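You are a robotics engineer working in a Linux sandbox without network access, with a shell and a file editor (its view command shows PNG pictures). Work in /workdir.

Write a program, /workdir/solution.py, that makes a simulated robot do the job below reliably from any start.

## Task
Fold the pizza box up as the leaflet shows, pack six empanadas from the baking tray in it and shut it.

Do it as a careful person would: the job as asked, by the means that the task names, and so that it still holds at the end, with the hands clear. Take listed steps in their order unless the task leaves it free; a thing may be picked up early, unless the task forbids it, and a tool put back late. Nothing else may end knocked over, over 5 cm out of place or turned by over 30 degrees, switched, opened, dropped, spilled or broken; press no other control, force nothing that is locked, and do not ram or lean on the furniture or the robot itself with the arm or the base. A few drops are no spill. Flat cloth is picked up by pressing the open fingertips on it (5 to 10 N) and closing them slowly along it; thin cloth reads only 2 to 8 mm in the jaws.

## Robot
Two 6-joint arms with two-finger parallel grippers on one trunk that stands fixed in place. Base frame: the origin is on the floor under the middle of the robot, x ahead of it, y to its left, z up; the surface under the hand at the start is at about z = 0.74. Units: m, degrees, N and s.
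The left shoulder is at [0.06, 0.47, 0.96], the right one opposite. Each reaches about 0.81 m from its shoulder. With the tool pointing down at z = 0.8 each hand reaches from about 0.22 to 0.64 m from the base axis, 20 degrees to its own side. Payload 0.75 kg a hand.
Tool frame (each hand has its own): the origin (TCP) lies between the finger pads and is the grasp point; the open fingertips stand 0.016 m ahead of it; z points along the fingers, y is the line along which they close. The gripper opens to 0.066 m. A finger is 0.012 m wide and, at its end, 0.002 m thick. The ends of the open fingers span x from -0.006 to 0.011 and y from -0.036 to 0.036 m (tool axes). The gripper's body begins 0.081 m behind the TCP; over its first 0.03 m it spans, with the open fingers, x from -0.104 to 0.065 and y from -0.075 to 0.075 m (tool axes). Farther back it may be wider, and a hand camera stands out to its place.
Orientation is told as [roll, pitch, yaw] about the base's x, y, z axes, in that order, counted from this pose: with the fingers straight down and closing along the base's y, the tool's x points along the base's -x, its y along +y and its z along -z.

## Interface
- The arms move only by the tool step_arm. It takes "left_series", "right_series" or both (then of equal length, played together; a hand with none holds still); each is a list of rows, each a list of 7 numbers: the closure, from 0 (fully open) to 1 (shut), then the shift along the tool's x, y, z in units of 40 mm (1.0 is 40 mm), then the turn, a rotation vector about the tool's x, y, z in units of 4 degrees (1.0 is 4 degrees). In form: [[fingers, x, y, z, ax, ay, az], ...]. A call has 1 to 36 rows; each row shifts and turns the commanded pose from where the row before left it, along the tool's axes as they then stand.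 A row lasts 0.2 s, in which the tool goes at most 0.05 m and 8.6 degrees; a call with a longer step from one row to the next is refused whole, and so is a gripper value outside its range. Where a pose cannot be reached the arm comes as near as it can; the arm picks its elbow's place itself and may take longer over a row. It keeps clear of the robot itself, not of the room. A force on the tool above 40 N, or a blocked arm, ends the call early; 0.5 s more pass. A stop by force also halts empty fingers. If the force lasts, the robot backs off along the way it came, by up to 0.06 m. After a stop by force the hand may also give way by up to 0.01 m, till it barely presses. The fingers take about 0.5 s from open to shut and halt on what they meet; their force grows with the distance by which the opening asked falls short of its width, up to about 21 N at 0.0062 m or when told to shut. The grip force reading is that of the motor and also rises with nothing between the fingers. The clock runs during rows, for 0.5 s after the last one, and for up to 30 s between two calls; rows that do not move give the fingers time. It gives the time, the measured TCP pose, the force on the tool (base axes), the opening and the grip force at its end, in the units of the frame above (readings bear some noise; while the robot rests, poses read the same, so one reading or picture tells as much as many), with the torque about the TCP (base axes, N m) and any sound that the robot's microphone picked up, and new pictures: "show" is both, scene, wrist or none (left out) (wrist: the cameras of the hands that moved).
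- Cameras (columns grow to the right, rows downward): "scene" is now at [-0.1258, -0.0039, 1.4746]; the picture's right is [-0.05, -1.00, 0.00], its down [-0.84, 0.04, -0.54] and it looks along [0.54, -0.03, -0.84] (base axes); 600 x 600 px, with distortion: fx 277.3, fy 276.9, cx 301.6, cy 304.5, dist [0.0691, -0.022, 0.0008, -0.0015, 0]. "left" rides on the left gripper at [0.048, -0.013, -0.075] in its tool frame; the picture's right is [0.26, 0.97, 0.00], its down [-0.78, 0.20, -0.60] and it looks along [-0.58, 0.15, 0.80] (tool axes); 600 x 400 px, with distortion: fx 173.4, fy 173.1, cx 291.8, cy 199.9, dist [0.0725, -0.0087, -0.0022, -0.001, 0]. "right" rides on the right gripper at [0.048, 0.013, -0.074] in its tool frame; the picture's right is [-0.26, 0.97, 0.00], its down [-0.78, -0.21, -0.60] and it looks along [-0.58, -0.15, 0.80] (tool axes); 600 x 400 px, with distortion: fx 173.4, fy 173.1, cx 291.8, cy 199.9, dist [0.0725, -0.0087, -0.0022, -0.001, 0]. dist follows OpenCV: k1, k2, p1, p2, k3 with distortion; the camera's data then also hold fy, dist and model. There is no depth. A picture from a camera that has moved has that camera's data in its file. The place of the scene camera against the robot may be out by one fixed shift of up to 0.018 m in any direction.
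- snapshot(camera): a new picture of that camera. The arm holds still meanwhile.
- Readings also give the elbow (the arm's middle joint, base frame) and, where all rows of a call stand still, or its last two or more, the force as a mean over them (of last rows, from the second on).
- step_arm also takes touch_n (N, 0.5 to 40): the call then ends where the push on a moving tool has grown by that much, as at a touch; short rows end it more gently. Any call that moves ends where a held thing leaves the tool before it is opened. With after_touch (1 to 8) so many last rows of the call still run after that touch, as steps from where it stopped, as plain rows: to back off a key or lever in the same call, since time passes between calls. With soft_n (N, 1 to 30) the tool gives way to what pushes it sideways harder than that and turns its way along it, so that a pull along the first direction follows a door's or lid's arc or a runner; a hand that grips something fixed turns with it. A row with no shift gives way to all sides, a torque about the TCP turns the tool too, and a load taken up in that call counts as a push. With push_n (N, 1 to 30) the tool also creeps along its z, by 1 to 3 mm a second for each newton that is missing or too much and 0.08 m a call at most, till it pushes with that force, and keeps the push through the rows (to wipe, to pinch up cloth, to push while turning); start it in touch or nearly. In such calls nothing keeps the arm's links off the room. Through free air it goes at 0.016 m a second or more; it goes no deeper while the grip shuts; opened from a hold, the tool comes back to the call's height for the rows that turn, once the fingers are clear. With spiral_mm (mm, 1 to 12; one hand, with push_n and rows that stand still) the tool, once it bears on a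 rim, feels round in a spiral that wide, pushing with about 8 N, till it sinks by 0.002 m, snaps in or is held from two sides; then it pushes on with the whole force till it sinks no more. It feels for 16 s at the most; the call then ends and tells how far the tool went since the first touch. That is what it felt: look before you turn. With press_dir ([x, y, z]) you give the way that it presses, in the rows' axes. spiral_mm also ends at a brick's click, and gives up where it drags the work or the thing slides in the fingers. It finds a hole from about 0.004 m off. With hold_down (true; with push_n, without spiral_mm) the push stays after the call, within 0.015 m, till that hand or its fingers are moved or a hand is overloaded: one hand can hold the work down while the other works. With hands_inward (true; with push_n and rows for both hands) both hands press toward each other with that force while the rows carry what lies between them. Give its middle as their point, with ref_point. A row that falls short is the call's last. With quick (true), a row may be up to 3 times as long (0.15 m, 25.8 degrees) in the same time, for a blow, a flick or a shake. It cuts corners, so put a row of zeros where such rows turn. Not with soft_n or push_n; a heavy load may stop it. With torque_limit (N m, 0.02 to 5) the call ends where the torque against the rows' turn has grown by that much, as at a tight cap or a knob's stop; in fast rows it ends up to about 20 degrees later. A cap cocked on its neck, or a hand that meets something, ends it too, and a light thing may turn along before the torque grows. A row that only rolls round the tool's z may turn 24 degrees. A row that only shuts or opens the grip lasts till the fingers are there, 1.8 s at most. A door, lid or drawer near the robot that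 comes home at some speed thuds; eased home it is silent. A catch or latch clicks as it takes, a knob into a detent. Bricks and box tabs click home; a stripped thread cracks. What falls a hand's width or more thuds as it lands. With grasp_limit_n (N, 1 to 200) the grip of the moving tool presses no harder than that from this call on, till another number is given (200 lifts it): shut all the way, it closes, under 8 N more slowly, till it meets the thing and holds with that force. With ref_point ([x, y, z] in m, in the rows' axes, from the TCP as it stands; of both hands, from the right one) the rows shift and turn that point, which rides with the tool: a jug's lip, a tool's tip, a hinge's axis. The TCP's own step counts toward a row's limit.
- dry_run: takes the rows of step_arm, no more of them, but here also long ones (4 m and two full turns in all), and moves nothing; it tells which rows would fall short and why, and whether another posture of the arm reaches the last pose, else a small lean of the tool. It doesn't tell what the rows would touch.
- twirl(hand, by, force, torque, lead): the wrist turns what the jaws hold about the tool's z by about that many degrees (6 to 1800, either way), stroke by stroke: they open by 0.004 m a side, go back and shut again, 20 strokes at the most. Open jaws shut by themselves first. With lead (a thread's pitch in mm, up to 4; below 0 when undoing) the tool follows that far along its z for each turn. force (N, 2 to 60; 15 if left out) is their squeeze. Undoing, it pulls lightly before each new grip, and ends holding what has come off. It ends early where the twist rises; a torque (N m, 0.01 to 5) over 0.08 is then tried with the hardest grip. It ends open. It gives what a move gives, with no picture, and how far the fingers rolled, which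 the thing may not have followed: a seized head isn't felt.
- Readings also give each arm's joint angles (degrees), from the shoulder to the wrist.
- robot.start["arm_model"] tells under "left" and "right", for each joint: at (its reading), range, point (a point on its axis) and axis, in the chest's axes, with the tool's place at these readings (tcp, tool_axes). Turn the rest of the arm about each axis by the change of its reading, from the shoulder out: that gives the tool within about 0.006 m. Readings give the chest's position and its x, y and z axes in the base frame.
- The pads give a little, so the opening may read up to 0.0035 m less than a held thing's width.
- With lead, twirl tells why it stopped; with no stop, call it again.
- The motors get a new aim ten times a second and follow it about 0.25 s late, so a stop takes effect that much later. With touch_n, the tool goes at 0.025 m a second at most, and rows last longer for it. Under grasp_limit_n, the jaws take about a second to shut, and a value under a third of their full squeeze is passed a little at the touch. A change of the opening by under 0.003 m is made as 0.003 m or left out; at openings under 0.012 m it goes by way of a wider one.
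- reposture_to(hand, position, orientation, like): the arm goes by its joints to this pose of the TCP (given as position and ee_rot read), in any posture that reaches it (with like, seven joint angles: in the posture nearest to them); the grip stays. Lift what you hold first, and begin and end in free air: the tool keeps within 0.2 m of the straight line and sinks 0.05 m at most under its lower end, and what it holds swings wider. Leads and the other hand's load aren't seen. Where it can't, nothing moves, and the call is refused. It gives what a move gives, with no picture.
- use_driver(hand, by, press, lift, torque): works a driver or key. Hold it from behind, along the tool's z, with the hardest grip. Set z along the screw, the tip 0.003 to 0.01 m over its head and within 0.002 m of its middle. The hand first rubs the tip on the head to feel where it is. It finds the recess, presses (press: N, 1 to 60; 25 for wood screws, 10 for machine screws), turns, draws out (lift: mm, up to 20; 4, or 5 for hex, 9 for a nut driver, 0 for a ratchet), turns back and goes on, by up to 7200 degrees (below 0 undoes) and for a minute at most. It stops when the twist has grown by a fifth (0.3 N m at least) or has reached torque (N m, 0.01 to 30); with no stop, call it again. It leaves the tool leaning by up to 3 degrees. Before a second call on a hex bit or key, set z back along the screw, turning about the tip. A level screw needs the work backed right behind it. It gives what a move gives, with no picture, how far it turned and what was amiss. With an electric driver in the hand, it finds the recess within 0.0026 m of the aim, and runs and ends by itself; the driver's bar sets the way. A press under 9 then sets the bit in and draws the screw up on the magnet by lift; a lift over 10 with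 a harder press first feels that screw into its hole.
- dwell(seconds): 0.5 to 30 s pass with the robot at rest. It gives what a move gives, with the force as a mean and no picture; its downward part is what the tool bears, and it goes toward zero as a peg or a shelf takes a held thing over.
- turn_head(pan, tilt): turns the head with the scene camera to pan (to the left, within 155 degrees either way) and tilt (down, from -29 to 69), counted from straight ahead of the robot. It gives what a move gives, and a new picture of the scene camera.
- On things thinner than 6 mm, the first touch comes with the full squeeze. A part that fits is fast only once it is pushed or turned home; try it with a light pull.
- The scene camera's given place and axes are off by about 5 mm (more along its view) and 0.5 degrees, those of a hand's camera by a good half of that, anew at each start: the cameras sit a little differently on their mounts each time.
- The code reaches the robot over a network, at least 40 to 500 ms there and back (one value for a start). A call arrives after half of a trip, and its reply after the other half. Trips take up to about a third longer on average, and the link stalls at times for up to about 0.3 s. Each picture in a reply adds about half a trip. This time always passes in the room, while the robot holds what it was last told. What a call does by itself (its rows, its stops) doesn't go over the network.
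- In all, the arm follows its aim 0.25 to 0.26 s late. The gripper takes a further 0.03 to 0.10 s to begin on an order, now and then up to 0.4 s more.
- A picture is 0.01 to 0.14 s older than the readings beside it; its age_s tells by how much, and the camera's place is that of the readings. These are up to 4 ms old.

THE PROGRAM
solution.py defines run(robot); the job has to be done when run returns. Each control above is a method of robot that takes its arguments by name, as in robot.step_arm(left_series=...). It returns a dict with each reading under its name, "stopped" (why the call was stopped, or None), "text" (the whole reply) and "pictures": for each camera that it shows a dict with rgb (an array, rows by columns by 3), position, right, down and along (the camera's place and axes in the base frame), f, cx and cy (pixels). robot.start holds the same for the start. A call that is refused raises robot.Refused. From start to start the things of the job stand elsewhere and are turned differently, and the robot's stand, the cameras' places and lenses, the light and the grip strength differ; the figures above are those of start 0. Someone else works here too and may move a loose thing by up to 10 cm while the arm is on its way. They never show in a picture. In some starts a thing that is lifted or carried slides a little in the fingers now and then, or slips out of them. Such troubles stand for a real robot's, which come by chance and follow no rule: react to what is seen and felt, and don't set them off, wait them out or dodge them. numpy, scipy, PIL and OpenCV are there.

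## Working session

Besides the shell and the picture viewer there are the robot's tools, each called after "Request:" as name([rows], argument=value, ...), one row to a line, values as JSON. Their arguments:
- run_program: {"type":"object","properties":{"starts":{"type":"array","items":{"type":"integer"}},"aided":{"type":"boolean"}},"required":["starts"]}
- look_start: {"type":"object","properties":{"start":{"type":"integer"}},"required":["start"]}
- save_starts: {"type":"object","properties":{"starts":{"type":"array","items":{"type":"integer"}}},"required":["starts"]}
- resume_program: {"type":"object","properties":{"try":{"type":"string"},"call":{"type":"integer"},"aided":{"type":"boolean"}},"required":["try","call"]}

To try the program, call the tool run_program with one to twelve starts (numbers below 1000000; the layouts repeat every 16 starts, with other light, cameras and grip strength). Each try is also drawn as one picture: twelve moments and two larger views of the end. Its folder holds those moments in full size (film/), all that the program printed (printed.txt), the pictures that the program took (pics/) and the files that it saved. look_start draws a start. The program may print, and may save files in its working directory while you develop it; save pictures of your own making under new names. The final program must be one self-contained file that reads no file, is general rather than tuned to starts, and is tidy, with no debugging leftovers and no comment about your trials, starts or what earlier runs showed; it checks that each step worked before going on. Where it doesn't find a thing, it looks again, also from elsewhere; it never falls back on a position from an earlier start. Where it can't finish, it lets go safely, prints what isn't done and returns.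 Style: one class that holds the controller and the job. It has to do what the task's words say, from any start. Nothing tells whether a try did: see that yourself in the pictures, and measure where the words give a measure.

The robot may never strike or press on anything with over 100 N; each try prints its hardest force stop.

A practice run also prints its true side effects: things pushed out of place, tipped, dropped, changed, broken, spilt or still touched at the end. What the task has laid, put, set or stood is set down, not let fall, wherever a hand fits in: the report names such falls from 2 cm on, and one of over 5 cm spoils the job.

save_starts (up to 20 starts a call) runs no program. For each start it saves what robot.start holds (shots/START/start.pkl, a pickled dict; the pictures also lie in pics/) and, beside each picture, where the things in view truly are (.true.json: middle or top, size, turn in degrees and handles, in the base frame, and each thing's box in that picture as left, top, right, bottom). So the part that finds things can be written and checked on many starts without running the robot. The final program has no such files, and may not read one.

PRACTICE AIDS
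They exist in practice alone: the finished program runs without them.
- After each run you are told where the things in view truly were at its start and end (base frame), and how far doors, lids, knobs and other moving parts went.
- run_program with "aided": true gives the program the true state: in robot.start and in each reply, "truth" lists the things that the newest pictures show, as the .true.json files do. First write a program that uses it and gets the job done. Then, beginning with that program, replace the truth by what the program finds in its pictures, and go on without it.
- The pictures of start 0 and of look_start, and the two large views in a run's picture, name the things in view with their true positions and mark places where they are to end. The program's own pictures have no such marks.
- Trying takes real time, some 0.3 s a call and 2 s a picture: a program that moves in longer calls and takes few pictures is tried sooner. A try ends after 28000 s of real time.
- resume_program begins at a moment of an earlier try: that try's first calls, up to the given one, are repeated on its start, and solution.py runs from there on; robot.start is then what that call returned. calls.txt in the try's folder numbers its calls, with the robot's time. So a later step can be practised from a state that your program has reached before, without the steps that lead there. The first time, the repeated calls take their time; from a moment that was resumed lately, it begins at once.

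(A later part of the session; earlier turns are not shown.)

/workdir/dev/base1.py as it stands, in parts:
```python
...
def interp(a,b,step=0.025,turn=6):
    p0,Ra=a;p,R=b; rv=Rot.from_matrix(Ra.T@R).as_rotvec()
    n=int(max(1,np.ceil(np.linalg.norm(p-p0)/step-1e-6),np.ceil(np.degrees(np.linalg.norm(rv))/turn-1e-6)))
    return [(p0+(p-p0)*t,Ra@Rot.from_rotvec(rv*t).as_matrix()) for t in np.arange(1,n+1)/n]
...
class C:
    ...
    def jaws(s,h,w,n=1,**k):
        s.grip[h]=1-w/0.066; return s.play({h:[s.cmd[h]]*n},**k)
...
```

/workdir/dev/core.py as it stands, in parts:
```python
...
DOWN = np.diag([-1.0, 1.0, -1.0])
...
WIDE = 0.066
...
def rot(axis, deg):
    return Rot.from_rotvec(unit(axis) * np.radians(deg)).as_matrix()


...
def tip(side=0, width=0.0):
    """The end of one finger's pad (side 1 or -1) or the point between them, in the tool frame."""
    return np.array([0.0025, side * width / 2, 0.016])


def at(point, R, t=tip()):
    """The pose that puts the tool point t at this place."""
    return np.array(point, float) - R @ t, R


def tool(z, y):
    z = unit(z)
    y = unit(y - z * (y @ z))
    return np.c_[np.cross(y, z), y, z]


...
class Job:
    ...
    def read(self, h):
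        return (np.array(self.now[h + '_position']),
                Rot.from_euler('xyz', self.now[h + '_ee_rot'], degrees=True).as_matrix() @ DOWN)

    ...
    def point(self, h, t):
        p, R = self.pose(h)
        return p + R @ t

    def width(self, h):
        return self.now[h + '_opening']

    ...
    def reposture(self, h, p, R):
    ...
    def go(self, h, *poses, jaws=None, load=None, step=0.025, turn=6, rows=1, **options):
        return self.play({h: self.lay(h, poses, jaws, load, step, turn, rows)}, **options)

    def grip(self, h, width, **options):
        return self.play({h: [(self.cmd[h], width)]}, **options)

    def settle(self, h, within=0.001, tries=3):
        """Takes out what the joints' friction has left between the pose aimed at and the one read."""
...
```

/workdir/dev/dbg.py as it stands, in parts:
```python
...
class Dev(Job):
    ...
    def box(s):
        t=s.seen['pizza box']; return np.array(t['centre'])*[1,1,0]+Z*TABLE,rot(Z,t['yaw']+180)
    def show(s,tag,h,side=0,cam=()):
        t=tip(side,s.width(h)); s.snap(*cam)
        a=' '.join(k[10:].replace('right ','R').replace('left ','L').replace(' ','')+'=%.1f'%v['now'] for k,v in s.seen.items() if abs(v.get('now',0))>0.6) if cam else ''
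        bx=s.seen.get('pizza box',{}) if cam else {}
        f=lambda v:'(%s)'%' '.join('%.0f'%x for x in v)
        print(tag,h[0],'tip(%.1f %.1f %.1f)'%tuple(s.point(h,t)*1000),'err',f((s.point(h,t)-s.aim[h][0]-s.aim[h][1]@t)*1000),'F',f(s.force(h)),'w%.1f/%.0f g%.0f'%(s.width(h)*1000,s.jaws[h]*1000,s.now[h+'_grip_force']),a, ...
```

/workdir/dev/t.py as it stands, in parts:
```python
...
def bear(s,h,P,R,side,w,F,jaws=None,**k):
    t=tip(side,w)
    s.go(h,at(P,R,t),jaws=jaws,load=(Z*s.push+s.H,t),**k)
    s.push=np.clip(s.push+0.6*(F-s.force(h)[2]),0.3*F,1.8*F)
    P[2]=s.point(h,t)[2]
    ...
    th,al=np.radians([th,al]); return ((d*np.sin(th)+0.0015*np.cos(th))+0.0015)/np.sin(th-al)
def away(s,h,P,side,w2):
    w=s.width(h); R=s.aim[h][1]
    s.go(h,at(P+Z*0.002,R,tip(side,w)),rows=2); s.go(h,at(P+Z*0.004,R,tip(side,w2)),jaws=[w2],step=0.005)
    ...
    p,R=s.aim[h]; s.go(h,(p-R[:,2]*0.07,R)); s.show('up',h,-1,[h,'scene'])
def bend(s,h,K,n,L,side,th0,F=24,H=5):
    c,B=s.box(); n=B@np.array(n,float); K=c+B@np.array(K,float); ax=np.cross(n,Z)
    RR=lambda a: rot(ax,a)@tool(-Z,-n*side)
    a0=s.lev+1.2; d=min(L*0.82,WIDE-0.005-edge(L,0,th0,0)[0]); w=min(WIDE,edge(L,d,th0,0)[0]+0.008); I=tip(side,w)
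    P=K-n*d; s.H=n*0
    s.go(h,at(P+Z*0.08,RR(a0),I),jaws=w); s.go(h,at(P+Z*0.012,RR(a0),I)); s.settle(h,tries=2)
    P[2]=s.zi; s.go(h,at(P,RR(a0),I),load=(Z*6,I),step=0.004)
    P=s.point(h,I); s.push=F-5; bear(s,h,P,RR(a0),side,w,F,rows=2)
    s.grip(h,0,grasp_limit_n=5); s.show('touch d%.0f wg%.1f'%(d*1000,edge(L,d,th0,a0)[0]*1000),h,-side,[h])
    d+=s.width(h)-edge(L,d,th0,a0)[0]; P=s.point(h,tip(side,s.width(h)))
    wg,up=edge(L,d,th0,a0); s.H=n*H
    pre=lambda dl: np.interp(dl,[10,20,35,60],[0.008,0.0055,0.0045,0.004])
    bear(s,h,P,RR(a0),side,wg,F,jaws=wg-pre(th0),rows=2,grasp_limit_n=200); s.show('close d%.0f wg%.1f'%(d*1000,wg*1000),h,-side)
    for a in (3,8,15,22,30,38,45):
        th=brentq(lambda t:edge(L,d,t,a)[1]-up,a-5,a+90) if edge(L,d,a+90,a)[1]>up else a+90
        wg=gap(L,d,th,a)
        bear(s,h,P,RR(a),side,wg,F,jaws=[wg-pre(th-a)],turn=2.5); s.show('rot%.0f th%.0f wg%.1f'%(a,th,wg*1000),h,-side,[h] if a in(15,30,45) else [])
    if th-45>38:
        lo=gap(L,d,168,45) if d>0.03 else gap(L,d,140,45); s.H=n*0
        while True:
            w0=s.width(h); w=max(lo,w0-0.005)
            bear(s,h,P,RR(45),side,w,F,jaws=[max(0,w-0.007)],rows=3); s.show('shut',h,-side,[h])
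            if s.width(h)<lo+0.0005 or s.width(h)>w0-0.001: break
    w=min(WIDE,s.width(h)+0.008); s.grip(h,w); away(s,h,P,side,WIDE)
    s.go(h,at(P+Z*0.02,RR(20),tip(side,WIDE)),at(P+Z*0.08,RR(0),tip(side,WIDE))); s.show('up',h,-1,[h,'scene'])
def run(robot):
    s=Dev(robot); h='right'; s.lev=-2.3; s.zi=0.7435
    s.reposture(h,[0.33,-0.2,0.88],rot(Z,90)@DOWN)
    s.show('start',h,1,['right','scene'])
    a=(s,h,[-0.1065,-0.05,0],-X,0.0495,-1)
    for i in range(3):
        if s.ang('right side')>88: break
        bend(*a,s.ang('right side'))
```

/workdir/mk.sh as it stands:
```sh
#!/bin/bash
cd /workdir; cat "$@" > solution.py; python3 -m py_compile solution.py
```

View /workdir/pics/a.png

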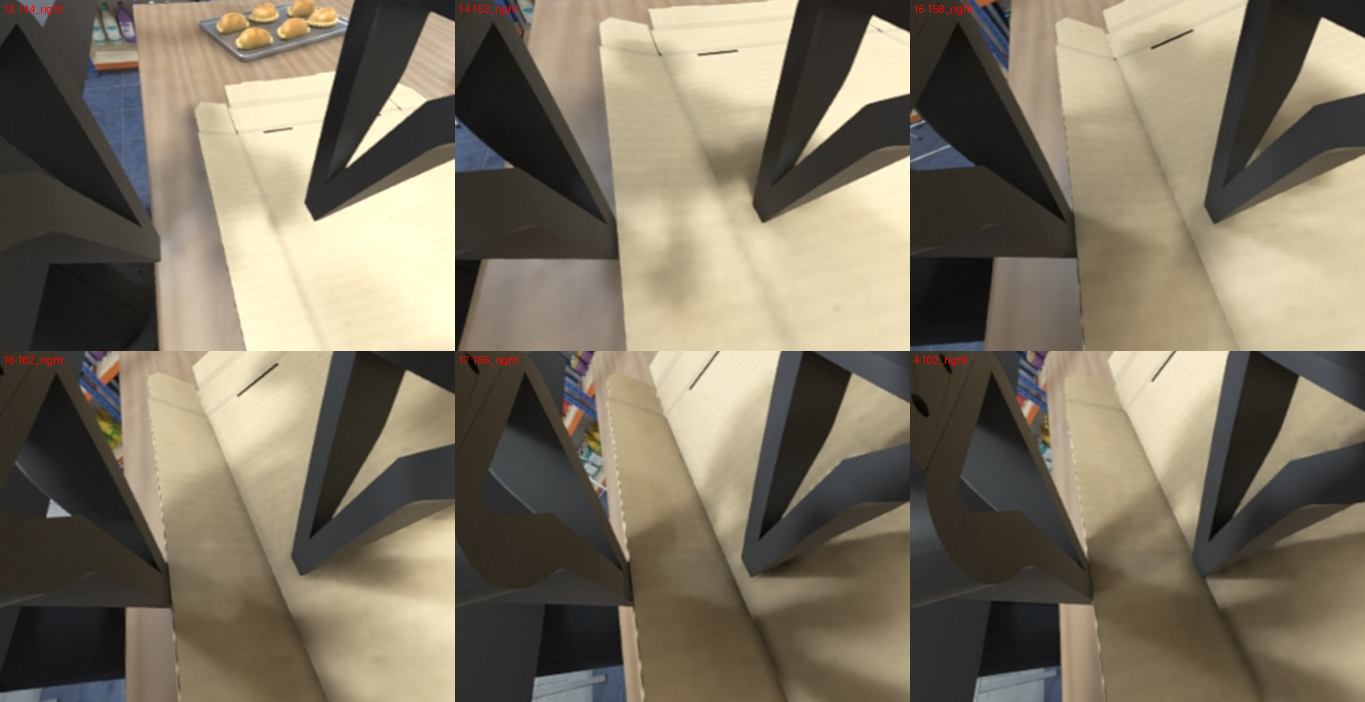

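```bash
cd /workdir; python3 - <<'E'
s=open('dev/t.py').read()
a=s.index('def away'); b=s.index('def bend'); c=s.index('def run')
s=s[:a]+'''def away(s,h,P,side):
    w=s.width(h); R=s.aim[h][1]; s.H=Z*0
    s.go(h,at(P+Z*0.003,R,tip(side,w)),rows=3); s.go(h,at(P+Z*0.010,R,tip(side,WIDE)),jaws=[WIDE],step=0.004,rows=3)
def lift(s,h,K,n,L,side,F=26,H=6,pre=0.009,dl=-0.3):
    c,B=s.box(); n=B@np.array(n,float); K=c+B@np.array(K,float); ax=np.cross(n,Z); s.H=n*0
    RR=lambda a: rot(ax,a)@tool(-Z,-n*side)
    w=WIDE; I,O=tip(side,w),tip(-side,w); E=K+n*(L+0.004)
    s.go(h,at(E+Z*0.09,RR(2),O),jaws=w,grasp_limit_n=200); s.go(h,at(E+Z*0.014,RR(2),O)); s.settle(h,tries=2)
    P=E-n*w; s.go(h,at(P+Z*0.002,RR(2),I),load=(Z*3,I),step=0.004); zi=s.point(h,I)[2]
    s.go(h,at(E+Z*0.008,RR(-7),O)); s.go(h,at(E-Z*0.001,RR(-7),O),load=(Z*3,O),step=0.004); zo=s.point(h,O)[2]
    s.lev=lev=-np.degrees((zi-zo)/w); E[2]=zo; E=E-n*0.007; s.zi=zi
    s.go(h,at(E,RR(-7),O),load=(Z*2,O),step=0.003)
    P=E-n*w; P[2]=zi
    s.go(h,at(P,RR(lev-1),I),load=(Z*6,I*[1,0,1]),turn=1.5)
    P=s.point(h,I); s.push=F-5
    bear(s,h,P,RR(lev+dl-0.5),side,w,F,rows=2); s.H=n*H
    bear(s,h,P,RR(lev+dl),side,w,F,rows=2); s.show('press zi %.1f zo %.1f'%(zi*1000,zo*1000),h,-side)
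    w=s.width(h)
    bear(s,h,P,RR(lev+dl),side,w-0.001,F,jaws=w-pre-0.001,rows=3); s.show('close lev %.1f %.0f'%(lev,s.push),h,-side)
    w0=s.width(h); d=w0-L; off=s.jaws[h]-w0
    for a in (2,6,11,16,21,27,34,42):
        al=np.radians(a); w=d*np.cos(al)+np.sqrt(L*L-(d*np.sin(al))**2)
        bear(s,h,P,RR(lev+a),side,w,F,jaws=w+off,turn=2); s.show('rot%.0f wg%.1f'%(a,w*1000),h,-side)
        if s.width(h)<s.jaws[h]+0.001: break
    away(s,h,P,side)
    s.go(h,at(P+Z*0.09,RR(0),tip(side,WIDE))); s.show('up',h,-1,[h,'scene'])
'''+s[b:c]+'''def run(robot):
    s=Dev(robot); h='right'
    s.reposture('left',[0.33,0.45,0.98],DOWN)
    s.reposture(h,[0.33,-0.3,0.9],rot(Z,90)@DOWN)
    s.show('start',h,1,['right','scene'])
    lift(s,h,[-0.101,-0.27,0],-X,0.042,-1)
    lift(s,h,[-0.1065,-0.05,0],-X,0.0495,-1)
    lift(s,h,[0.101,-0.27,0],X,0.042,1)
    s.go(h,(np.array([0.43,-0.45,0.86]),DOWN))
    lift(s,h,[0,-0.372,0],-Y,0.042,1)
'''
open('dev/t.py','w').write(s)
E
./mk.sh dev/core.py dev/dbg.py dev/t.py
```

```text
(no output)
```

Request:
run_program(starts=[0], aided=true)

```text
start 0: the program ran to its end; ended at 128 s after 88 calls; force stops 3, the hardest at 44 N; side effects: none; picture: runs/030_start0/film.png
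truly, at the start (base frame, m): pizza box middle [0.43, -0.1, 0.741], turned -180.0 degrees; empanada middle [0.49, 0.329, 0.757], turned -161.0 degrees; pizza box inside top [0.43, -0.102, 0.743], turned -180.0 degrees; empanada middle [0.427, 0.233, 0.757], turned 10.0 degrees; empanada middle [0.407, 0.307, 0.757], turned 21.0 degrees; empanada middle [0.51, 0.255, 0.757], turned 18.0 degrees; empanada middle [0.593, 0.277, 0.757], turned -168.0 degrees; empanada middle [0.574, 0.351, 0.757], turned 8.0 degrees; pizza box right side middle [0.299, -0.1, 0.741], turned to 0.0 degrees (shut 90.0, open 0.0); baking tray middle [0.5, 0.292, 0.746], turned -75.0 degrees; pizza box right front ear middle [0.299, 0.037, 0.741], turned to -0.0 degrees (shut 90.0, open 0.0); pizza box front wall middle [0.43, 0.036, 0.741], turned to -0.0 degrees (shut 90.0, open 0.0); pizza box wall top middle [0.43, 0.064, 0.741], turned to 0.0 degrees (shut 90.0, open 0.0); pizza box inner wall middle [0.43, 0.091, 0.741], turned to 0.0 degrees (shut 90.0, open 0.0); pizza box right back ear middle [0.299, -0.236, 0.741], turned to 0.0 degrees (shut 90.0, open 0.0); pizza box back wall middle [0.43, -0.237, 0.741], turned to -0.0 degrees (shut 90.0, open 0.0)
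truly, at the end (base frame, m): pizza box middle [0.434, -0.082, 0.742], turned 179.0 degrees; empanada middle [0.49, 0.329, 0.757], turned -161.0 degrees; pizza box inside top [0.434, -0.084, 0.743], turned 179.0 degrees; empanada middle [0.427, 0.233, 0.757], turned 10.0 degrees; empanada middle [0.407, 0.307, 0.757], turned 21.0 degrees; empanada middle [0.51, 0.255, 0.757], turned 18.0 degrees; empanada middle [0.593, 0.277, 0.757], turned -168.0 degrees; empanada middle [0.574, 0.351, 0.757], turned 8.0 degrees; pizza box lid flap middle [0.427, -0.476, 0.742], turned to 0.1 degrees (shut 90.0, open 0.0); pizza box lid middle [0.429, -0.35, 0.741], turned to 0.1 degrees (shut 90.0, open 0.0); pizza box right lid wing middle [0.308, -0.351, 0.742], turned to 1.8 degrees (shut 90.0, open 0.0); pizza box left lid wing middle [0.55, -0.355, 0.744], turned to 7.0 degrees (shut 90.0, open 0.0); pizza box back wall middle [0.431, -0.219, 0.742], turned to -0.1 degrees (shut 90.0, open 0.0); pizza box right back ear middle [0.301, -0.216, 0.742], turned to 0.1 degrees (shut 90.0, open 0.0); pizza box left back ear middle [0.562, -0.221, 0.742], turned to 0.1 degrees (shut 90.0, open 0.0); baking tray middle [0.5, 0.292, 0.746], turned -75.0 degrees
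truly, parts that move: pizza box right side turns from 90 (shut) to 0 (open) degrees: 0 at the start, 0 to 5.5 on the way, 0.7 at the end; pizza box right front ear turns from 90 (shut) to 0 (open) degrees: -0 at the start, -0 to 0.1 on the way, 0.1 at the end; pizza box front wall turns from 90 (shut) to 0 (open) degrees: -0 at the start, -0 to 0.1 on the way, 0.1 at the end; pizza box wall top turns from 90 (shut) to 0 (open) degrees: 0 at the start, 0 to 0 on the way, -0 at the end; pizza box inner wall turns from 90 (shut) to 0 (open) degrees: 0 at the start, 0 to 0 on the way, 0 at the end; pizza box right back ear turns from 90 (shut) to 0 (open) degrees: 0 at the start, 0 to 0.1 on the way, 0.1 at the end; pizza box back wall turns from 90 (shut) to 0 (open) degrees: -0 at the start, -0.2 to 0.1 on the way, -0.1 at the end; pizza box right lid wing turns from 90 (shut) to 0 (open) degrees: 0 at the start, 0 to 17 on the way, 1.8 at the end
9.4/56 g8 
rot2 wg59.4 r tip(289.1 -369.0 742.9) err (-2 -0 1) F (-18 -4 34) w59.3/55 g8 
rot6 wg59.3 r tip(289.6 -368.7 747.2) err (-2 -0 1) F (-15 -2 24) w59.0/55 g8 
rot11 wg58.9 r tip(290.8 -368.7 752.2) err (-2 -0 1) F (-16 -3 26) w58.5/55 g6 
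rot16 wg58.5 r tip(297.2 -368.3 756.1) err (1 0 0) F (-10 -0 21) w53.0/55 g0 
up r tip(353.8 -368.1 832.9) err (3 1 1) F (8 2 -3) w66.0/66 g0 Rlidwing=1.8 (432 -99) -179.0 
press zi 743.9 zo 741.4 r tip(273.4 -152.9 741.2) err (0 -1 -0) F (-2 1 17) w65.7/66 g0 
close lev -2.2 32 r tip(276.9 -153.5 741.2) err (0 -2 0) F (-8 -4 25) w59.8/56 g8 
  >> ['stopped in row 2 (right hand): the force on the tool passed its limit at 41 N (the readings are from after the']
rot2 wg59.8 r tip(278.1 -151.8 742.3) err (0 -0 0) F (3 4 -0) w60.2/56 g1 
  >> ['stopped in row 3 (right hand): the force on the tool passed its limit at 43 N (the readings are from after the']
rot6 wg59.7 r tip(280.8 -151.2 746.7) err (-0 0 0) F (4 4 1) w57.1/56 g2 
  >> ['stopped in row 3 (right hand): the force on the tool passed its limit at 44 N (the readings are from after the']
rot11 wg59.6 r tip(283.8 -150.5 751.7) err (0 -0 0) F (4 4 2) w55.3/55 g0 
up r tip(341.7 -149.2 840.3) err (3 2 7) F (7 7 -2) w66.0/66 g0 Rlidwing=1.8 Rside=0.7 (434 -96) -179.0 
press zi 743.0 zo 742.3 r tip(576.4 -365.1 741.4) err (-0 -0 0) F (11 2 20) w65.3/66 g0 
close lev -0.6 35 r tip(575.5 -365.0 741.5) err (-0 -0 0) F (16 2 21) w64.9/55 g20 
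rot2 wg64.9 r tip(574.0 -365.1 743.5) err (-2 -0 -0) F (18 2 24) w64.4/55 g18 
rot6 wg64.7 r tip(573.3 -365.2 747.9) err (-2 -0 -0) F (18 1 27) w64.0/55 g18 
rot11 wg64.3 r tip(571.7 -365.6 753.3) err (-2 -1 -0) F (18 2 26) w63.2/55 g16 
rot16 wg63.5 r tip(569.1 -365.6 758.8) err (-3 -1 -0) F (18 2 25) w62.1/54 g14 
rot21 wg62.6 r tip(557.8 -366.2 759.4) err (-6 -1 -2) F (12 1 27) w49.8/53 g0 
up r tip(577.4 -365.6 831.6) err (0 -1 1) F (-12 -2 0) w65.8/66 g0 Rlidwing=1.8 Rside=0.7 Llidwing=6.9 (430 -95) 179.0 
press zi 743.0 zo 739.2 r tip(424.4 -506.9 739.0) err (0 -0 -0) F (-8 -6 29) w66.0/66 g0 
close lev -3.3 22 r tip(424.6 -506.4 738.8) err (0 -4 -0) F (-8 -8 26) w57.8/56 g4 
rot2 wg57.8 r tip(424.7 -506.2 740.5) err (0 -8 -0) F (-4 -11 25) w57.7/56 g4 
rot6 wg57.7 r tip(426.0 -497.6 744.7) err (2 1 0) F (-4 -5 16) w57.5/56 g3 
rot11 wg57.4 r tip(426.2 -494.3 749.4) err (2 2 -0) F (-4 -4 20) w54.5/56 g0 
up r tip(421.9 -509.1 832.6) err (-2 -2 1) F (-1 2 -6) w66.0/66 g0 Rlidwing=1.8 Rside=0.7 Llidwing=7.0 (434 -82) 179.0
```

```bash
cd /workdir; cat $(ls -d runs/* | tail -1)/printed.txt | head -24
```

```text
start r tip(294.5 -302.3 877.9) err (0 0 0) F (7 6 -0) w66.0/66 g0  (430 -100) -180.0 
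press zi 742.7 zo 740.2 r tip(284.5 -369.7 740.0) err (-0 -1 0) F (-9 -5 20) w65.5/66 g0 
close lev -2.2 23 r tip(288.7 -369.2 740.6) err (-0 -1 1) F (-13 -4 26) w59.4/56 g8 
rot2 wg59.4 r tip(289.1 -369.0 742.9) err (-2 -0 1) F (-18 -4 34) w59.3/55 g8 
rot6 wg59.3 r tip(289.6 -368.7 747.2) err (-2 -0 1) F (-15 -2 24) w59.0/55 g8 
rot11 wg58.9 r tip(290.8 -368.7 752.2) err (-2 -0 1) F (-16 -3 26) w58.5/55 g6 
rot16 wg58.5 r tip(297.2 -368.3 756.1) err (1 0 0) F (-10 -0 21) w53.0/55 g0 
up r tip(353.8 -368.1 832.9) err (3 1 1) F (8 2 -3) w66.0/66 g0 Rlidwing=1.8 (432 -99) -179.0 
press zi 743.9 zo 741.4 r tip(273.4 -152.9 741.2) err (0 -1 -0) F (-2 1 17) w65.7/66 g0 
close lev -2.2 32 r tip(276.9 -153.5 741.2) err (0 -2 0) F (-8 -4 25) w59.8/56 g8 
  >> ['stopped in row 2 (right hand): the force on the tool passed its limit at 41 N (the readings are from after the']
rot2 wg59.8 r tip(278.1 -151.8 742.3) err (0 -0 0) F (3 4 -0) w60.2/56 g1 
  >> ['stopped in row 3 (right hand): the force on the tool passed its limit at 43 N (the readings are from after the']
rot6 wg59.7 r tip(280.8 -151.2 746.7) err (-0 0 0) F (4 4 1) w57.1/56 g2 
  >> ['stopped in row 3 (right hand): the force on the tool passed its limit at 44 N (the readings are from after the']
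rot11 wg59.6 r tip(283.8 -150.5 751.7) err (0 -0 0) F (4 4 2) w55.3/55 g0 
up r tip(341.7 -149.2 840.3) err (3 2 7) F (7 7 -2) w66.0/66 g0 Rlidwing=1.8 Rside=0.7 (434 -96) -179.0 
press zi 743.0 zo 742.3 r tip(576.4 -365.1 741.4) err (-0 -0 0) F (11 2 20) w65.3/66 g0 
close lev -0.6 35 r tip(575.5 -365.0 741.5) err (-0 -0 0) F (16 2 21) w64.9/55 g20 
rot2 wg64.9 r tip(574.0 -365.1 743.5) err (-2 -0 -0) F (18 2 24) w64.4/55 g18 
rot6 wg64.7 r tip(573.3 -365.2 747.9) err (-2 -0 -0) F (18 1 27) w64.0/55 g18 
rot11 wg64.3 r tip(571.7 -365.6 753.3) err (-2 -1 -0) F (18 2 26) w63.2/55 g16 
rot16 wg63.5 r tip(569.1 -365.6 758.8) err (-3 -1 -0) F (18 2 25) w62.1/54 g14 
rot21 wg62.6 r tip(557.8 -366.2 759.4) err (-6 -1 -2) F (12 1 27) w49.8/53 g0 
```

```bash
cd /workdir; python3 - <<'E'
s=open('dev/t.py').read()
a=s.index("    s.go(h,at(P,RR(lev-1),I)"); b=s.index("    away(s,h,P,side)\n    s.go(h,at(P+Z*0.09")
s=s[:a]+'''    s.go(h,at(P,RR(lev),I),load=(Z*6,I*[1,0.5,1]),turn=1.5)
    P=s.point(h,I); s.push=F-5
    bear(s,h,P,RR(lev+0.2),side,w,F,rows=2); s.H=n*H
    bear(s,h,P,RR(lev+0.6),side,w,F,rows=2); s.show('press zi %.1f zo %.1f'%(zi*1000,zo*1000),h,-side)
    w=s.width(h)
    bear(s,h,P,RR(lev+0.7),side,w-0.001,F,jaws=w-pre-0.001,rows=3); s.show('close lev %.1f %.0f'%(lev,s.push),h,-side)
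    w0=s.width(h); d=w0-L; A=np.arange(3,41,3.); al=np.radians(A); W=d*np.cos(al)+np.sqrt(L*L-(d*np.sin(al))**2)
    s.go(h,*[at(P,RR(lev+a),tip(side,w)) for a,w in zip(A,W)],jaws=W-np.interp(A,[15,40],[pre,0.006]),load=(Z*s.push+s.H,tip(side,W[-1]))); s.show('rot wg%.1f'%(W[-1]*1000),h,-side,[h])
'''+s[b:]
s=s.replace("0.6*(F-s.force","0.4*(F-s.force").replace("F=26,H=6","F=25,H=3")
open('dev/t.py','w').write(s)
E
./mk.sh dev/core.py dev/dbg.py dev/t.py
```

```text
(no output)
```

Request:
run_program(starts=[0], aided=true)

```text
start 0: the program ran to its end; ended at 124 s after 79 calls; force stops 0; side effects: none; picture: runs/031_start0/film.png
truly, at the start (base frame, m): pizza box middle [0.43, -0.1, 0.741], turned -180.0 degrees; empanada middle [0.49, 0.329, 0.757], turned -161.0 degrees; pizza box inside top [0.43, -0.102, 0.743], turned -180.0 degrees; empanada middle [0.427, 0.233, 0.757], turned 10.0 degrees; empanada middle [0.407, 0.307, 0.757], turned 21.0 degrees; empanada middle [0.51, 0.255, 0.757], turned 18.0 degrees; empanada middle [0.593, 0.277, 0.757], turned -168.0 degrees; empanada middle [0.574, 0.351, 0.757], turned 8.0 degrees; pizza box right side middle [0.299, -0.1, 0.741], turned to 0.0 degrees (shut 90.0, open 0.0); baking tray middle [0.5, 0.292, 0.746], turned -75.0 degrees; pizza box right front ear middle [0.299, 0.037, 0.741], turned to -0.0 degrees (shut 90.0, open 0.0); pizza box front wall middle [0.43, 0.036, 0.741], turned to -0.0 degrees (shut 90.0, open 0.0); pizza box wall top middle [0.43, 0.064, 0.741], turned to 0.0 degrees (shut 90.0, open 0.0); pizza box inner wall middle [0.43, 0.091, 0.741], turned to 0.0 degrees (shut 90.0, open 0.0); pizza box right back ear middle [0.299, -0.236, 0.741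], turned to 0.0 degrees (shut 90.0, open 0.0); pizza box back wall middle [0.43, -0.237, 0.741], turned to -0.0 degrees (shut 90.0, open 0.0)
truly, at the end (base frame, m): pizza box middle [0.442, -0.085, 0.742], turned -180.0 degrees; empanada middle [0.49, 0.329, 0.757], turned -161.0 degrees; pizza box inside top [0.442, -0.087, 0.743], turned -180.0 degrees; empanada middle [0.427, 0.233, 0.757], turned 10.0 degrees; empanada middle [0.407, 0.307, 0.757], turned 21.0 degrees; empanada middle [0.51, 0.255, 0.757], turned 18.0 degrees; empanada middle [0.593, 0.277, 0.757], turned -168.0 degrees; empanada middle [0.574, 0.351, 0.757], turned 8.0 degrees; pizza box lid flap middle [0.442, -0.477, 0.75], turned to 24.0 degrees (shut 90.0, open 0.0); pizza box lid middle [0.442, -0.352, 0.741], turned to 0.0 degrees (shut 90.0, open 0.0); pizza box right lid wing middle [0.321, -0.356, 0.742], turned to 0.7 degrees (shut 90.0, open 0.0); pizza box left lid wing middle [0.564, -0.356, 0.742], turned to 0.2 degrees (shut 90.0, open 0.0); pizza box back wall middle [0.442, -0.221, 0.742], turned to -0.0 degrees (shut 90.0, open 0.0); pizza box right back ear middle [0.311, -0.221, 0.743], turned to 0.1 degrees (shut 90.0, open 0.0); pizza box left back ear middle [0.573, -0.221, 0.742], turned to 0.2 degrees (shut 90.0, open 0.0); baking tray middle [0.5, 0.292, 0.746], turned -75.0 degrees
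truly, parts that move: pizza box right side turns from 90 (shut) to 0 (open) degrees: 0 at the start, 0 to 4.4 on the way, 4.4 at the end; pizza box right front ear turns from 90 (shut) to 0 (open) degrees: -0 at the start, -0 to -0 on the way, 0 at the end; pizza box front wall turns from 90 (shut) to 0 (open) degrees: -0 at the start, -0 to 0.2 on the way, 0.2 at the end; pizza box wall top turns from 90 (shut) to 0 (open) degrees: 0 at the start, 0 to 0 on the way, -0 at the end; pizza box inner wall turns from 90 (shut) to 0 (open) degrees: 0 at the start, 0 to 0 on the way, 0 at the end; pizza box right back ear turns from 90 (shut) to 0 (open) degrees: 0 at the start, 0 to 0.1 on the way, 0.1 at the end; pizza box back wall turns from 90 (shut) to 0 (open) degrees: -0 at the start, -0.1 to 0.1 on the way, -0 at the end; pizza box right lid wing turns from 90 (shut) to 0 (open) degrees: 0 at the start, 0 to 0.7 on the way, 0.7 at the end
start r tip(294.3 -302.6 878.4) err (-0 -0 -0) F (7 6 -0) w66.0/66 g0  (430 -100) -180.0 
press zi 742.5 zo 740.2 r tip(287.9 -368.3 741.0) err (0 -0 0) F (-9 -5 28) w64.7/66 g0 
close lev -2.0 17 r tip(291.5 -367.9 740.9) err (0 0 0) F (-8 -5 23) w60.5/55 g12 
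rot wg54.7 r tip(311.1 -366.3 773.3) err (-1 2 0) F (-9 -1 15) w48.2/49 g0  (431 -99) -180.0 
up r tip(355.1 -367.7 833.6) err (2 0 1) F (7 2 -3) w65.8/66 g0  (433 -99) -179.0 
press zi 743.7 zo 741.4 r tip(277.7 -150.0 741.9) err (0 -0 -0) F (-8 -10 27) w65.0/66 g0 
close lev -2.0 18 r tip(282.5 -149.6 742.4) err (1 -0 0) F (-8 -6 27) w59.5/55 g10 
rot wg56.9 r tip(301.7 -146.5 774.2) err (1 3 -1) F (-6 -3 18) w47.8/51 g0 Rside=4.4 (437 -97) -179.0 
up r tip(345.2 -147.0 832.4) err (2 1 -1) F (7 8 -2) w65.9/66 g0 Rside=4.4 (442 -98) -179.0 
press zi 742.2 zo 739.1 r tip(588.9 -365.2 739.4) err (0 0 -0) F (11 1 17) w65.7/66 g0 
close lev -2.7 27 r tip(587.5 -365.3 740.0) err (1 0 0) F (13 1 19) w62.4/56 g14 
rot wg55.8 r tip(563.1 -364.7 770.8) err (-2 1 -2) F (3 -0 15) w49.5/50 g0 Rside=4.4 (440 -98) -180.0 
up r tip(591.0 -362.8 833.2) err (2 2 1) F (-11 -1 0) w66.0/66 g0 Rside=4.4 (440 -97) -180.0 
press zi 742.0 zo 738.8 r tip(441.0 -507.1 738.8) err (-0 -0 -0) F (-6 -4 29) w65.7/66 g0 
close lev -2.8 20 r tip(440.8 -506.5 738.9) err (-0 -1 -0) F (-7 -5 24) w65.3/56 g20 
rot wg57.5 r tip(441.1 -483.8 771.9) err (0 0 -1) F (-4 -5 20) w48.8/51 g0 Rlidwing=0.7 Rside=4.4 lidflap=24.0 (441 -91) -180.0 
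up r tip(440.1 -504.7 830.4) err (-1 2 -1) F (-1 1 -5) w65.7/66 g0 Rlidwing=0.7 Rside=4.4 lidflap=24.0 (442 -85) -180.0
```

```bash
cd /workdir; python3 - <<'E'
s=open('dev/t.py').read()
a=s.index("    s.go(h,at(P,RR(lev),I)"); b=s.index("    away(s,h,P,side)\n    s.go(h,at(P+Z*0.09")
s=s[:a]+'''    s.go(h,at(P,RR(lev-0.3),I),load=(Z*12,I*[1,0.3,1]),turn=1.5)
    P=s.point(h,I); s.push=F-6; w=s.width(h)
    s.grip(h,w-0.005); s.show('close1 lev %.1f zi %.1f zo %.1f'%(lev,zi*1000,zo*1000),h,-side); w=s.width(h); s.H=n*H
    bear(s,h,P,RR(lev+1.5),side,w,F,rows=3)
    bear(s,h,P,RR(lev+3),side,w,F,rows=2); s.show('press',h,-side,[h])
    w=s.width(h)
    bear(s,h,P,RR(lev+3.5),side,w-0.001,F,jaws=w-pre-0.001,rows=3); s.show('close2 %.0f'%(s.push),h,-side)
    w0=s.width(h); d=w0-L; A=np.arange(6,46,3.); al=np.radians(A); W=d*np.cos(al)+np.sqrt(L*L-(d*np.sin(al))**2)
    s.go(h,*[at(P,RR(lev+a),tip(side,w)) for a,w in zip(A,W)],jaws=W-np.interp(A,[20,45],[pre,0.007]),load=(Z*s.push+s.H,tip(side,W[-1]))); s.show('rot wg%.1f'%(W[-1]*1000),h,-side,[h])
'''+s[b:]
s=s.replace("F=25,H=3","F=25,H=6")
open('dev/t.py','w').write(s)
E
./mk.sh dev/core.py dev/dbg.py dev/t.py
```

```text
(no output)
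```

Request:
run_program(starts=[0], aided=true)

```text
start 0: the program ran to its end; ended at 140 s after 87 calls; force stops 0; side effects: none; picture: runs/032_start0/film.png
truly, at the start (base frame, m): pizza box middle [0.43, -0.1, 0.741], turned -180.0 degrees; empanada middle [0.49, 0.329, 0.757], turned -161.0 degrees; pizza box inside top [0.43, -0.102, 0.743], turned -180.0 degrees; empanada middle [0.427, 0.233, 0.757], turned 10.0 degrees; empanada middle [0.407, 0.307, 0.757], turned 21.0 degrees; empanada middle [0.51, 0.255, 0.757], turned 18.0 degrees; empanada middle [0.593, 0.277, 0.757], turned -168.0 degrees; empanada middle [0.574, 0.351, 0.757], turned 8.0 degrees; pizza box right side middle [0.299, -0.1, 0.741], turned to 0.0 degrees (shut 90.0, open 0.0); baking tray middle [0.5, 0.292, 0.746], turned -75.0 degrees; pizza box right front ear middle [0.299, 0.037, 0.741], turned to -0.0 degrees (shut 90.0, open 0.0); pizza box front wall middle [0.43, 0.036, 0.741], turned to -0.0 degrees (shut 90.0, open 0.0); pizza box wall top middle [0.43, 0.064, 0.741], turned to 0.0 degrees (shut 90.0, open 0.0); pizza box inner wall middle [0.43, 0.091, 0.741], turned to 0.0 degrees (shut 90.0, open 0.0); pizza box right back ear middle [0.299, -0.236, 0.741], turned to 0.0 degrees (shut 90.0, open 0.0); pizza box back wall middle [0.43, -0.237, 0.741], turned to -0.0 degrees (shut 90.0, open 0.0)
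truly, at the end (base frame, m): pizza box middle [0.432, -0.09, 0.742], turned 180.0 degrees; empanada middle [0.49, 0.329, 0.757], turned -161.0 degrees; pizza box inside top [0.432, -0.092, 0.743], turned 180.0 degrees; empanada middle [0.427, 0.233, 0.757], turned 10.0 degrees; empanada middle [0.407, 0.307, 0.757], turned 21.0 degrees; empanada middle [0.51, 0.255, 0.757], turned 18.0 degrees; empanada middle [0.593, 0.277, 0.757], turned -168.0 degrees; empanada middle [0.574, 0.351, 0.757], turned 8.0 degrees; pizza box lid flap middle [0.431, -0.484, 0.742], turned to 0.2 degrees (shut 90.0, open 0.0); pizza box lid middle [0.431, -0.358, 0.741], turned to 0.0 degrees (shut 90.0, open 0.0); pizza box left lid wing middle [0.552, -0.361, 0.745], turned to 9.7 degrees (shut 90.0, open 0.0); pizza box right lid wing middle [0.31, -0.361, 0.743], turned to 5.6 degrees (shut 90.0, open 0.0); pizza box back wall middle [0.431, -0.227, 0.742], turned to -0.0 degrees (shut 90.0, open 0.0); pizza box left back ear middle [0.562, -0.226, 0.742], turned to 0.1 degrees (shut 90.0, open 0.0); pizza box right back ear middle [0.3, -0.226, 0.743], turned to 0.0 degrees (shut 90.0, open 0.0); baking tray middle [0.5, 0.292, 0.746], turned -75.0 degrees
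truly, parts that move: pizza box right side turns from 90 (shut) to 0 (open) degrees: 0 at the start, 0 to 4.6 on the way, 2.3 at the end; pizza box right front ear turns from 90 (shut) to 0 (open) degrees: -0 at the start, -0 to -0 on the way, 0 at the end; pizza box front wall turns from 90 (shut) to 0 (open) degrees: -0 at the start, -0 to 0.1 on the way, 0 at the end; pizza box wall top turns from 90 (shut) to 0 (open) degrees: 0 at the start, 0 to 0 on the way, -0 at the end; pizza box inner wall turns from 90 (shut) to 0 (open) degrees: 0 at the start, 0 to 0 on the way, 0 at the end; pizza box right back ear turns from 90 (shut) to 0 (open) degrees: 0 at the start, 0 to 0.1 on the way, 0 at the end; pizza box back wall turns from 90 (shut) to 0 (open) degrees: -0 at the start, -0.5 to 0.2 on the way, -0 at the end; pizza box right lid wing turns from 90 (shut) to 0 (open) degrees: 0 at the start, 0 to 5.6 on the way, 5.6 at the end
start r tip(294.5 -302.3 877.9) err (0 0 0) F (7 6 -0) w66.0/66 g0  (430 -100) -180.0 
close1 lev -2.1 zi 742.5 zo 740.1 r tip(290.9 -368.4 740.6) err (-2 2 1) F (-13 -2 24) w60.5/59 g4 
press r tip(290.7 -367.9 743.6) err (-0 -0 0) F (-13 -4 26) w60.5/59 g4 Rlidwing=4.7 (431 -99) -180.0 
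close2 19 r tip(291.1 -367.8 744.3) err (-0 -0 1) F (-13 -2 24) w60.1/50 g20 
rot wg52.8 r tip(317.3 -365.9 774.0) err (1 2 -1) F (-10 0 14) w43.7/46 g0 Rlidwing=5.6 (431 -100) -180.0 
up r tip(353.3 -366.4 833.5) err (2 1 1) F (7 1 -2) w66.0/66 g0 Rlidwing=5.6 (432 -99) -179.0 
close1 lev -2.0 zi 743.7 zo 741.4 r tip(280.0 -150.9 741.6) err (-2 1 0) F (-10 -9 19) w61.1/60 g3 
press r tip(280.4 -150.6 744.5) err (0 0 0) F (-13 -8 26) w61.0/60 g2 Rlidwing=5.6 Rside=3.9 (434 -99) -179.0 
close2 19 r tip(281.0 -150.3 745.1) err (0 0 0) F (-13 -8 25) w60.6/51 g21 
rot wg56.7 r tip(303.9 -148.2 778.6) err (1 2 -1) F (-7 -0 16) w49.0/50 g0 Rlidwing=5.6 Rside=2.3 (434 -99) -179.0 
up r tip(342.3 -147.2 835.0) err (1 3 2) F (7 7 -2) w65.7/66 g0 Rlidwing=5.6 Rside=2.3 (436 -101) -179.0 
close1 lev -2.6 zi 742.1 zo 739.2 r tip(581.1 -369.0 739.2) err (1 -1 0) F (11 2 9) w64.9/61 g9 
press r tip(579.8 -369.6 742.3) err (-1 -1 -0) F (16 1 17) w64.7/61 g7 Rlidwing=5.6 Rside=2.3 Llidwing=4.6 (435 -100) -180.0 
close2 28 r tip(577.3 -369.5 742.7) err (-1 -1 -0) F (15 1 20) w61.2/55 g14 
rot wg53.3 r tip(546.1 -369.4 771.7) err (-6 -0 -4) F (3 -1 31) w45.2/46 g0 Rlidwing=5.6 Rside=2.3 Llidwing=9.7 (432 -100) 180.0 
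up r tip(580.5 -368.6 832.9) err (-1 0 1) F (-13 -1 0) w66.0/66 g0 Rlidwing=5.6 Rside=2.3 Llidwing=9.7 (432 -100) 180.0 
close1 lev -2.8 zi 742.0 zo 738.8 r tip(431.6 -514.7 738.6) err (-0 -5 0) F (1 -3 16) w63.4/61 g5 
press r tip(431.6 -514.8 741.8) err (-1 -1 -0) F (2 -7 20) w63.2/61 g5 Rlidwing=5.6 Rside=2.3 lidflap=4.6 Llidwing=9.7 (432 -100) 180.0 
close2 22 r tip(431.6 -514.5 742.5) err (-1 -1 -0) F (4 -7 21) w62.9/53 g21 
rot wg54.1 r tip(432.2 -482.4 772.1) err (-0 4 -2) F (-4 -5 22) w42.8/47 g0 Rlidwing=5.6 Rside=2.3 Llidwing=9.7 (431 -94) 180.0 
up r tip(431.0 -516.9 830.4) err (-1 -0 -1) F (-2 1 -6) w66.0/66 g0 Rlidwing=5.6 Rside=2.3 Llidwing=9.7 (432 -90) 180.0
```

```bash
cd /workdir; python3 - <<'E'
s=open('dev/t.py').read()
s=s.replace("w=WIDE; I,O=tip(side,w),tip(-side,w); E=K+n*(L+0.004)","w=L+0.009; I,O=tip(side,w),tip(-side,w); E=K+n*(L+0.004)")
a=s.index("    bear(s,h,P,RR(lev+3.5)"); b=s.index("    away(s,h,P,side)\n    s.go(h,at(P+Z*0.09")
s=s[:a]+'''    bear(s,h,P,RR(lev+3.5),side,w-0.001,F,jaws=w-pre-0.001,rows=3); s.show('close2 %.0f'%(s.push),h,-side)
    for a in (8,13,18,23,29,36,44):
        w=s.width(h)
        bear(s,h,P,RR(lev+a),side,w,F,jaws=max(w,L-0.002)-pre,turn=1.8); s.show('rot%.0f'%a,h,-side,[h] if a in (18,44) else [])
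        if s.width(h)<s.jaws[h]+0.002: break
'''+s[b:]
s=s.replace("F=25,H=6,pre=0.009","F=24,H=4,pre=0.009")
open('dev/t.py','w').write(s)
E
./mk.sh dev/core.py dev/dbg.py dev/t.py
```

```text
(no output)
```

Request:
run_program(starts=[0], aided=true)

```text
start 0: the program ran to its end; ended at 139 s after 90 calls; force stops 2, the hardest at 40 N; side effects: none; picture: runs/033_start0/film.png
truly, at the start (base frame, m): pizza box middle [0.43, -0.1, 0.741], turned -180.0 degrees; empanada middle [0.49, 0.329, 0.757], turned -161.0 degrees; pizza box inside top [0.43, -0.102, 0.743], turned -180.0 degrees; empanada middle [0.427, 0.233, 0.757], turned 10.0 degrees; empanada middle [0.407, 0.307, 0.757], turned 21.0 degrees; empanada middle [0.51, 0.255, 0.757], turned 18.0 degrees; empanada middle [0.593, 0.277, 0.757], turned -168.0 degrees; empanada middle [0.574, 0.351, 0.757], turned 8.0 degrees; pizza box right side middle [0.299, -0.1, 0.741], turned to 0.0 degrees (shut 90.0, open 0.0); baking tray middle [0.5, 0.292, 0.746], turned -75.0 degrees; pizza box right front ear middle [0.299, 0.037, 0.741], turned to -0.0 degrees (shut 90.0, open 0.0); pizza box front wall middle [0.43, 0.036, 0.741], turned to -0.0 degrees (shut 90.0, open 0.0); pizza box wall top middle [0.43, 0.064, 0.741], turned to 0.0 degrees (shut 90.0, open 0.0); pizza box inner wall middle [0.43, 0.091, 0.741], turned to 0.0 degrees (shut 90.0, open 0.0); pizza box right back ear middle [0.299, -0.236, 0.741], turned to 0.0 degrees (shut 90.0, open 0.0); pizza box back wall middle [0.43, -0.237, 0.741], turned to -0.0 degrees (shut 90.0, open 0.0)
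truly, at the end (base frame, m): pizza box middle [0.437, -0.087, 0.741], turned 178.0 degrees; empanada middle [0.49, 0.329, 0.757], turned -161.0 degrees; pizza box inside top [0.437, -0.089, 0.743], turned 178.0 degrees; empanada middle [0.427, 0.233, 0.757], turned 10.0 degrees; empanada middle [0.407, 0.307, 0.757], turned 21.0 degrees; empanada middle [0.51, 0.255, 0.757], turned 18.0 degrees; empanada middle [0.593, 0.277, 0.757], turned -168.0 degrees; empanada middle [0.574, 0.351, 0.757], turned 8.0 degrees; pizza box lid flap middle [0.424, -0.48, 0.742], turned to 0.0 degrees (shut 90.0, open 0.0); pizza box lid middle [0.428, -0.354, 0.741], turned to -0.0 degrees (shut 90.0, open 0.0); pizza box left lid wing middle [0.549, -0.362, 0.742], turned to 0.8 degrees (shut 90.0, open 0.0); pizza box right lid wing middle [0.307, -0.353, 0.742], turned to 0.2 degrees (shut 90.0, open 0.0); pizza box back wall middle [0.433, -0.223, 0.741], turned to -0.0 degrees (shut 90.0, open 0.0); pizza box left back ear middle [0.563, -0.227, 0.742], turned to 0.0 degrees (shut 90.0, open 0.0); pizza box right back ear middle [0.302, -0.218, 0.742], turned to 0.1 degrees (shut 90.0, open 0.0); baking tray middle [0.5, 0.292, 0.746], turned -75.0 degrees
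truly, parts that move: pizza box right side turns from 90 (shut) to 0 (open) degrees: 0 at the start, 0 to 14.9 on the way, 0.1 at the end; pizza box right front ear turns from 90 (shut) to 0 (open) degrees: -0 at the start, -0 to -0 on the way, 0 at the end; pizza box front wall turns from 90 (shut) to 0 (open) degrees: -0 at the start, -0 to 0.2 on the way, 0.1 at the end; pizza box wall top turns from 90 (shut) to 0 (open) degrees: 0 at the start, 0 to 0 on the way, -0 at the end; pizza box inner wall turns from 90 (shut) to 0 (open) degrees: 0 at the start, 0 to 0 on the way, 0 at the end; pizza box right back ear turns from 90 (shut) to 0 (open) degrees: 0 at the start, 0 to 0.1 on the way, 0.1 at the end; pizza box back wall turns from 90 (shut) to 0 (open) degrees: -0 at the start, -0.2 to 0.1 on the way, -0 at the end; pizza box right lid wing turns from 90 (shut) to 0 (open) degrees: 0 at the start, 0 to 10.2 on the way, 0.2 at the end
start r tip(294.5 -302.3 877.9) err (0 0 0) F (7 6 -0) w66.0/66 g0  (430 -100) -180.0 
close1 lev -2.7 zi 742.6 zo 740.2 r tip(289.9 -369.2 740.1) err (-0 1 0) F (-9 -1 18) w50.7/46 g10 
press r tip(290.2 -369.2 742.8) err (0 0 0) F (-10 -2 23) w50.6/46 g10 Rlidwing=4.3 (431 -100) -180.0 
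close2 19 r tip(290.4 -369.1 743.1) err (-0 0 0) F (-11 -3 22) w50.4/41 g21 
rot8 r tip(290.9 -368.9 747.3) err (0 0 0) F (-11 -1 24) w50.1/41 g20 
rot13 r tip(298.1 -368.4 750.3) err (2 1 -0) F (-6 -1 18) w40.0/41 g0 
up r tip(342.5 -369.0 833.6) err (2 0 1) F (7 2 -3) w66.0/66 g0  (431 -99) -179.0 
close1 lev -2.4 zi 743.8 zo 741.4 r tip(280.3 -152.3 741.5) err (-0 -1 0) F (-5 -6 9) w55.5/53 g6 
press r tip(280.9 -152.4 744.3) err (-1 0 0) F (-10 -6 23) w55.4/53 g5 Rside=3.7 (434 -99) -180.0 
close2 21 r tip(281.3 -152.3 744.7) err (-1 0 0) F (-10 -4 23) w55.1/45 g21 
rot8 r tip(281.6 -151.9 749.3) err (-1 1 0) F (-11 -6 24) w54.9/46 g20 
rot13 r tip(283.2 -151.8 754.2) err (-2 1 1) F (-6 0 24) w52.0/46 g13 
rot18 r tip(291.1 -151.6 755.7) err (-1 1 -0) F (-9 -3 20) w41.3/43 g0  (436 -99) -179.0 
up r tip(339.1 -151.7 835.5) err (2 -0 3) F (6 7 -2) w66.0/66 g0  (440 -99) -180.0 
close1 lev -1.6 zi 742.1 zo 740.7 r tip(578.6 -371.1 740.1) err (-1 -2 -0) F (2 -1 10) w50.3/46 g8 
press r tip(578.1 -371.5 743.2) err (-0 -0 0) F (15 2 16) w50.1/46 g8 Llidwing=4.4 (437 -98) 179.0 
close2 27 r tip(569.0 -371.6 743.0) err (-3 -0 -1) F (9 0 20) w39.4/40 g0 
rot8 r tip(559.2 -371.6 745.1) err (-4 -1 -1) F (12 0 21) w30.2/31 g0 
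up r tip(594.7 -371.7 831.3) err (0 -1 -0) F (-0 1 -6) w66.0/66 g0 Llidwing=0.8 (436 -98) 178.0 
close1 lev -3.2 zi 742.3 zo 739.5 r tip(419.9 -509.0 738.9) err (-2 -1 -0) F (1 -2 10) w49.0/46 g7 
press r tip(419.3 -509.0 741.5) err (-1 -1 -0) F (9 -6 12) w48.9/46 g7 lidflap=3.9 Llidwing=0.8 (436 -95) 178.0 
close2 32 r tip(418.0 -504.6 742.1) err (-2 -1 -0) F (5 -4 17) w42.8/39 g8 
rot8 r tip(417.2 -501.9 745.2) err (-3 -3 -0) F (-1 -6 17) w38.0/34 g8 
  >> ['stopped in row 3 (right hand): the force on the tool passed its limit at 40 N (the readings are from after the']
rot13 r tip(417.8 -503.3 749.2) err (-0 0 0) F (-0 -1 0) w37.8/31 g0 
  >> ['stopped in row 3 (right hand): the force on the tool passed its limit at 40 N (the readings are from after the']
rot18 r tip(418.4 -496.0 750.0) err (-0 -0 0) F (3 0 2) w30.2/31 g0 Llidwing=0.8 (437 -88) 178.0 
up r tip(421.6 -524.5 835.5) err (2 0 5) F (-1 1 -6) w66.0/66 g0 Llidwing=0.8 (437 -87) 178.0
```

```bash
cd /workdir; cat $(ls -d runs/* | tail -1)/printed.txt | head -20
```

```text
start r tip(294.5 -302.3 877.9) err (0 0 0) F (7 6 -0) w66.0/66 g0  (430 -100) -180.0 
close1 lev -2.7 zi 742.6 zo 740.2 r tip(289.9 -369.2 740.1) err (-0 1 0) F (-9 -1 18) w50.7/46 g10 
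press r tip(290.2 -369.2 742.8) err (0 0 0) F (-10 -2 23) w50.6/46 g10 Rlidwing=4.3 (431 -100) -180.0 
close2 19 r tip(290.4 -369.1 743.1) err (-0 0 0) F (-11 -3 22) w50.4/41 g21 
rot8 r tip(290.9 -368.9 747.3) err (0 0 0) F (-11 -1 24) w50.1/41 g20 
rot13 r tip(298.1 -368.4 750.3) err (2 1 -0) F (-6 -1 18) w40.0/41 g0 
up r tip(342.5 -369.0 833.6) err (2 0 1) F (7 2 -3) w66.0/66 g0  (431 -99) -179.0 
close1 lev -2.4 zi 743.8 zo 741.4 r tip(280.3 -152.3 741.5) err (-0 -1 0) F (-5 -6 9) w55.5/53 g6 
press r tip(280.9 -152.4 744.3) err (-1 0 0) F (-10 -6 23) w55.4/53 g5 Rside=3.7 (434 -99) -180.0 
close2 21 r tip(281.3 -152.3 744.7) err (-1 0 0) F (-10 -4 23) w55.1/45 g21 
rot8 r tip(281.6 -151.9 749.3) err (-1 1 0) F (-11 -6 24) w54.9/46 g20 
rot13 r tip(283.2 -151.8 754.2) err (-2 1 1) F (-6 0 24) w52.0/46 g13 
rot18 r tip(291.1 -151.6 755.7) err (-1 1 -0) F (-9 -3 20) w41.3/43 g0  (436 -99) -179.0 
up r tip(339.1 -151.7 835.5) err (2 -0 3) F (6 7 -2) w66.0/66 g0  (440 -99) -180.0 
close1 lev -1.6 zi 742.1 zo 740.7 r tip(578.6 -371.1 740.1) err (-1 -2 -0) F (2 -1 10) w50.3/46 g8 
press r tip(578.1 -371.5 743.2) err (-0 -0 0) F (15 2 16) w50.1/46 g8 Llidwing=4.4 (437 -98) 179.0 
close2 27 r tip(569.0 -371.6 743.0) err (-3 -0 -1) F (9 0 20) w39.4/40 g0 
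rot8 r tip(559.2 -371.6 745.1) err (-4 -1 -1) F (12 0 21) w30.2/31 g0 
up r tip(594.7 -371.7 831.3) err (0 -1 -0) F (-0 1 -6) w66.0/66 g0 Llidwing=0.8 (436 -98) 178.0 
close1 lev -3.2 zi 742.3 zo 739.5 r tip(419.9 -509.0 738.9) err (-2 -1 -0) F (1 -2 10) w49.0/46 g7 
```

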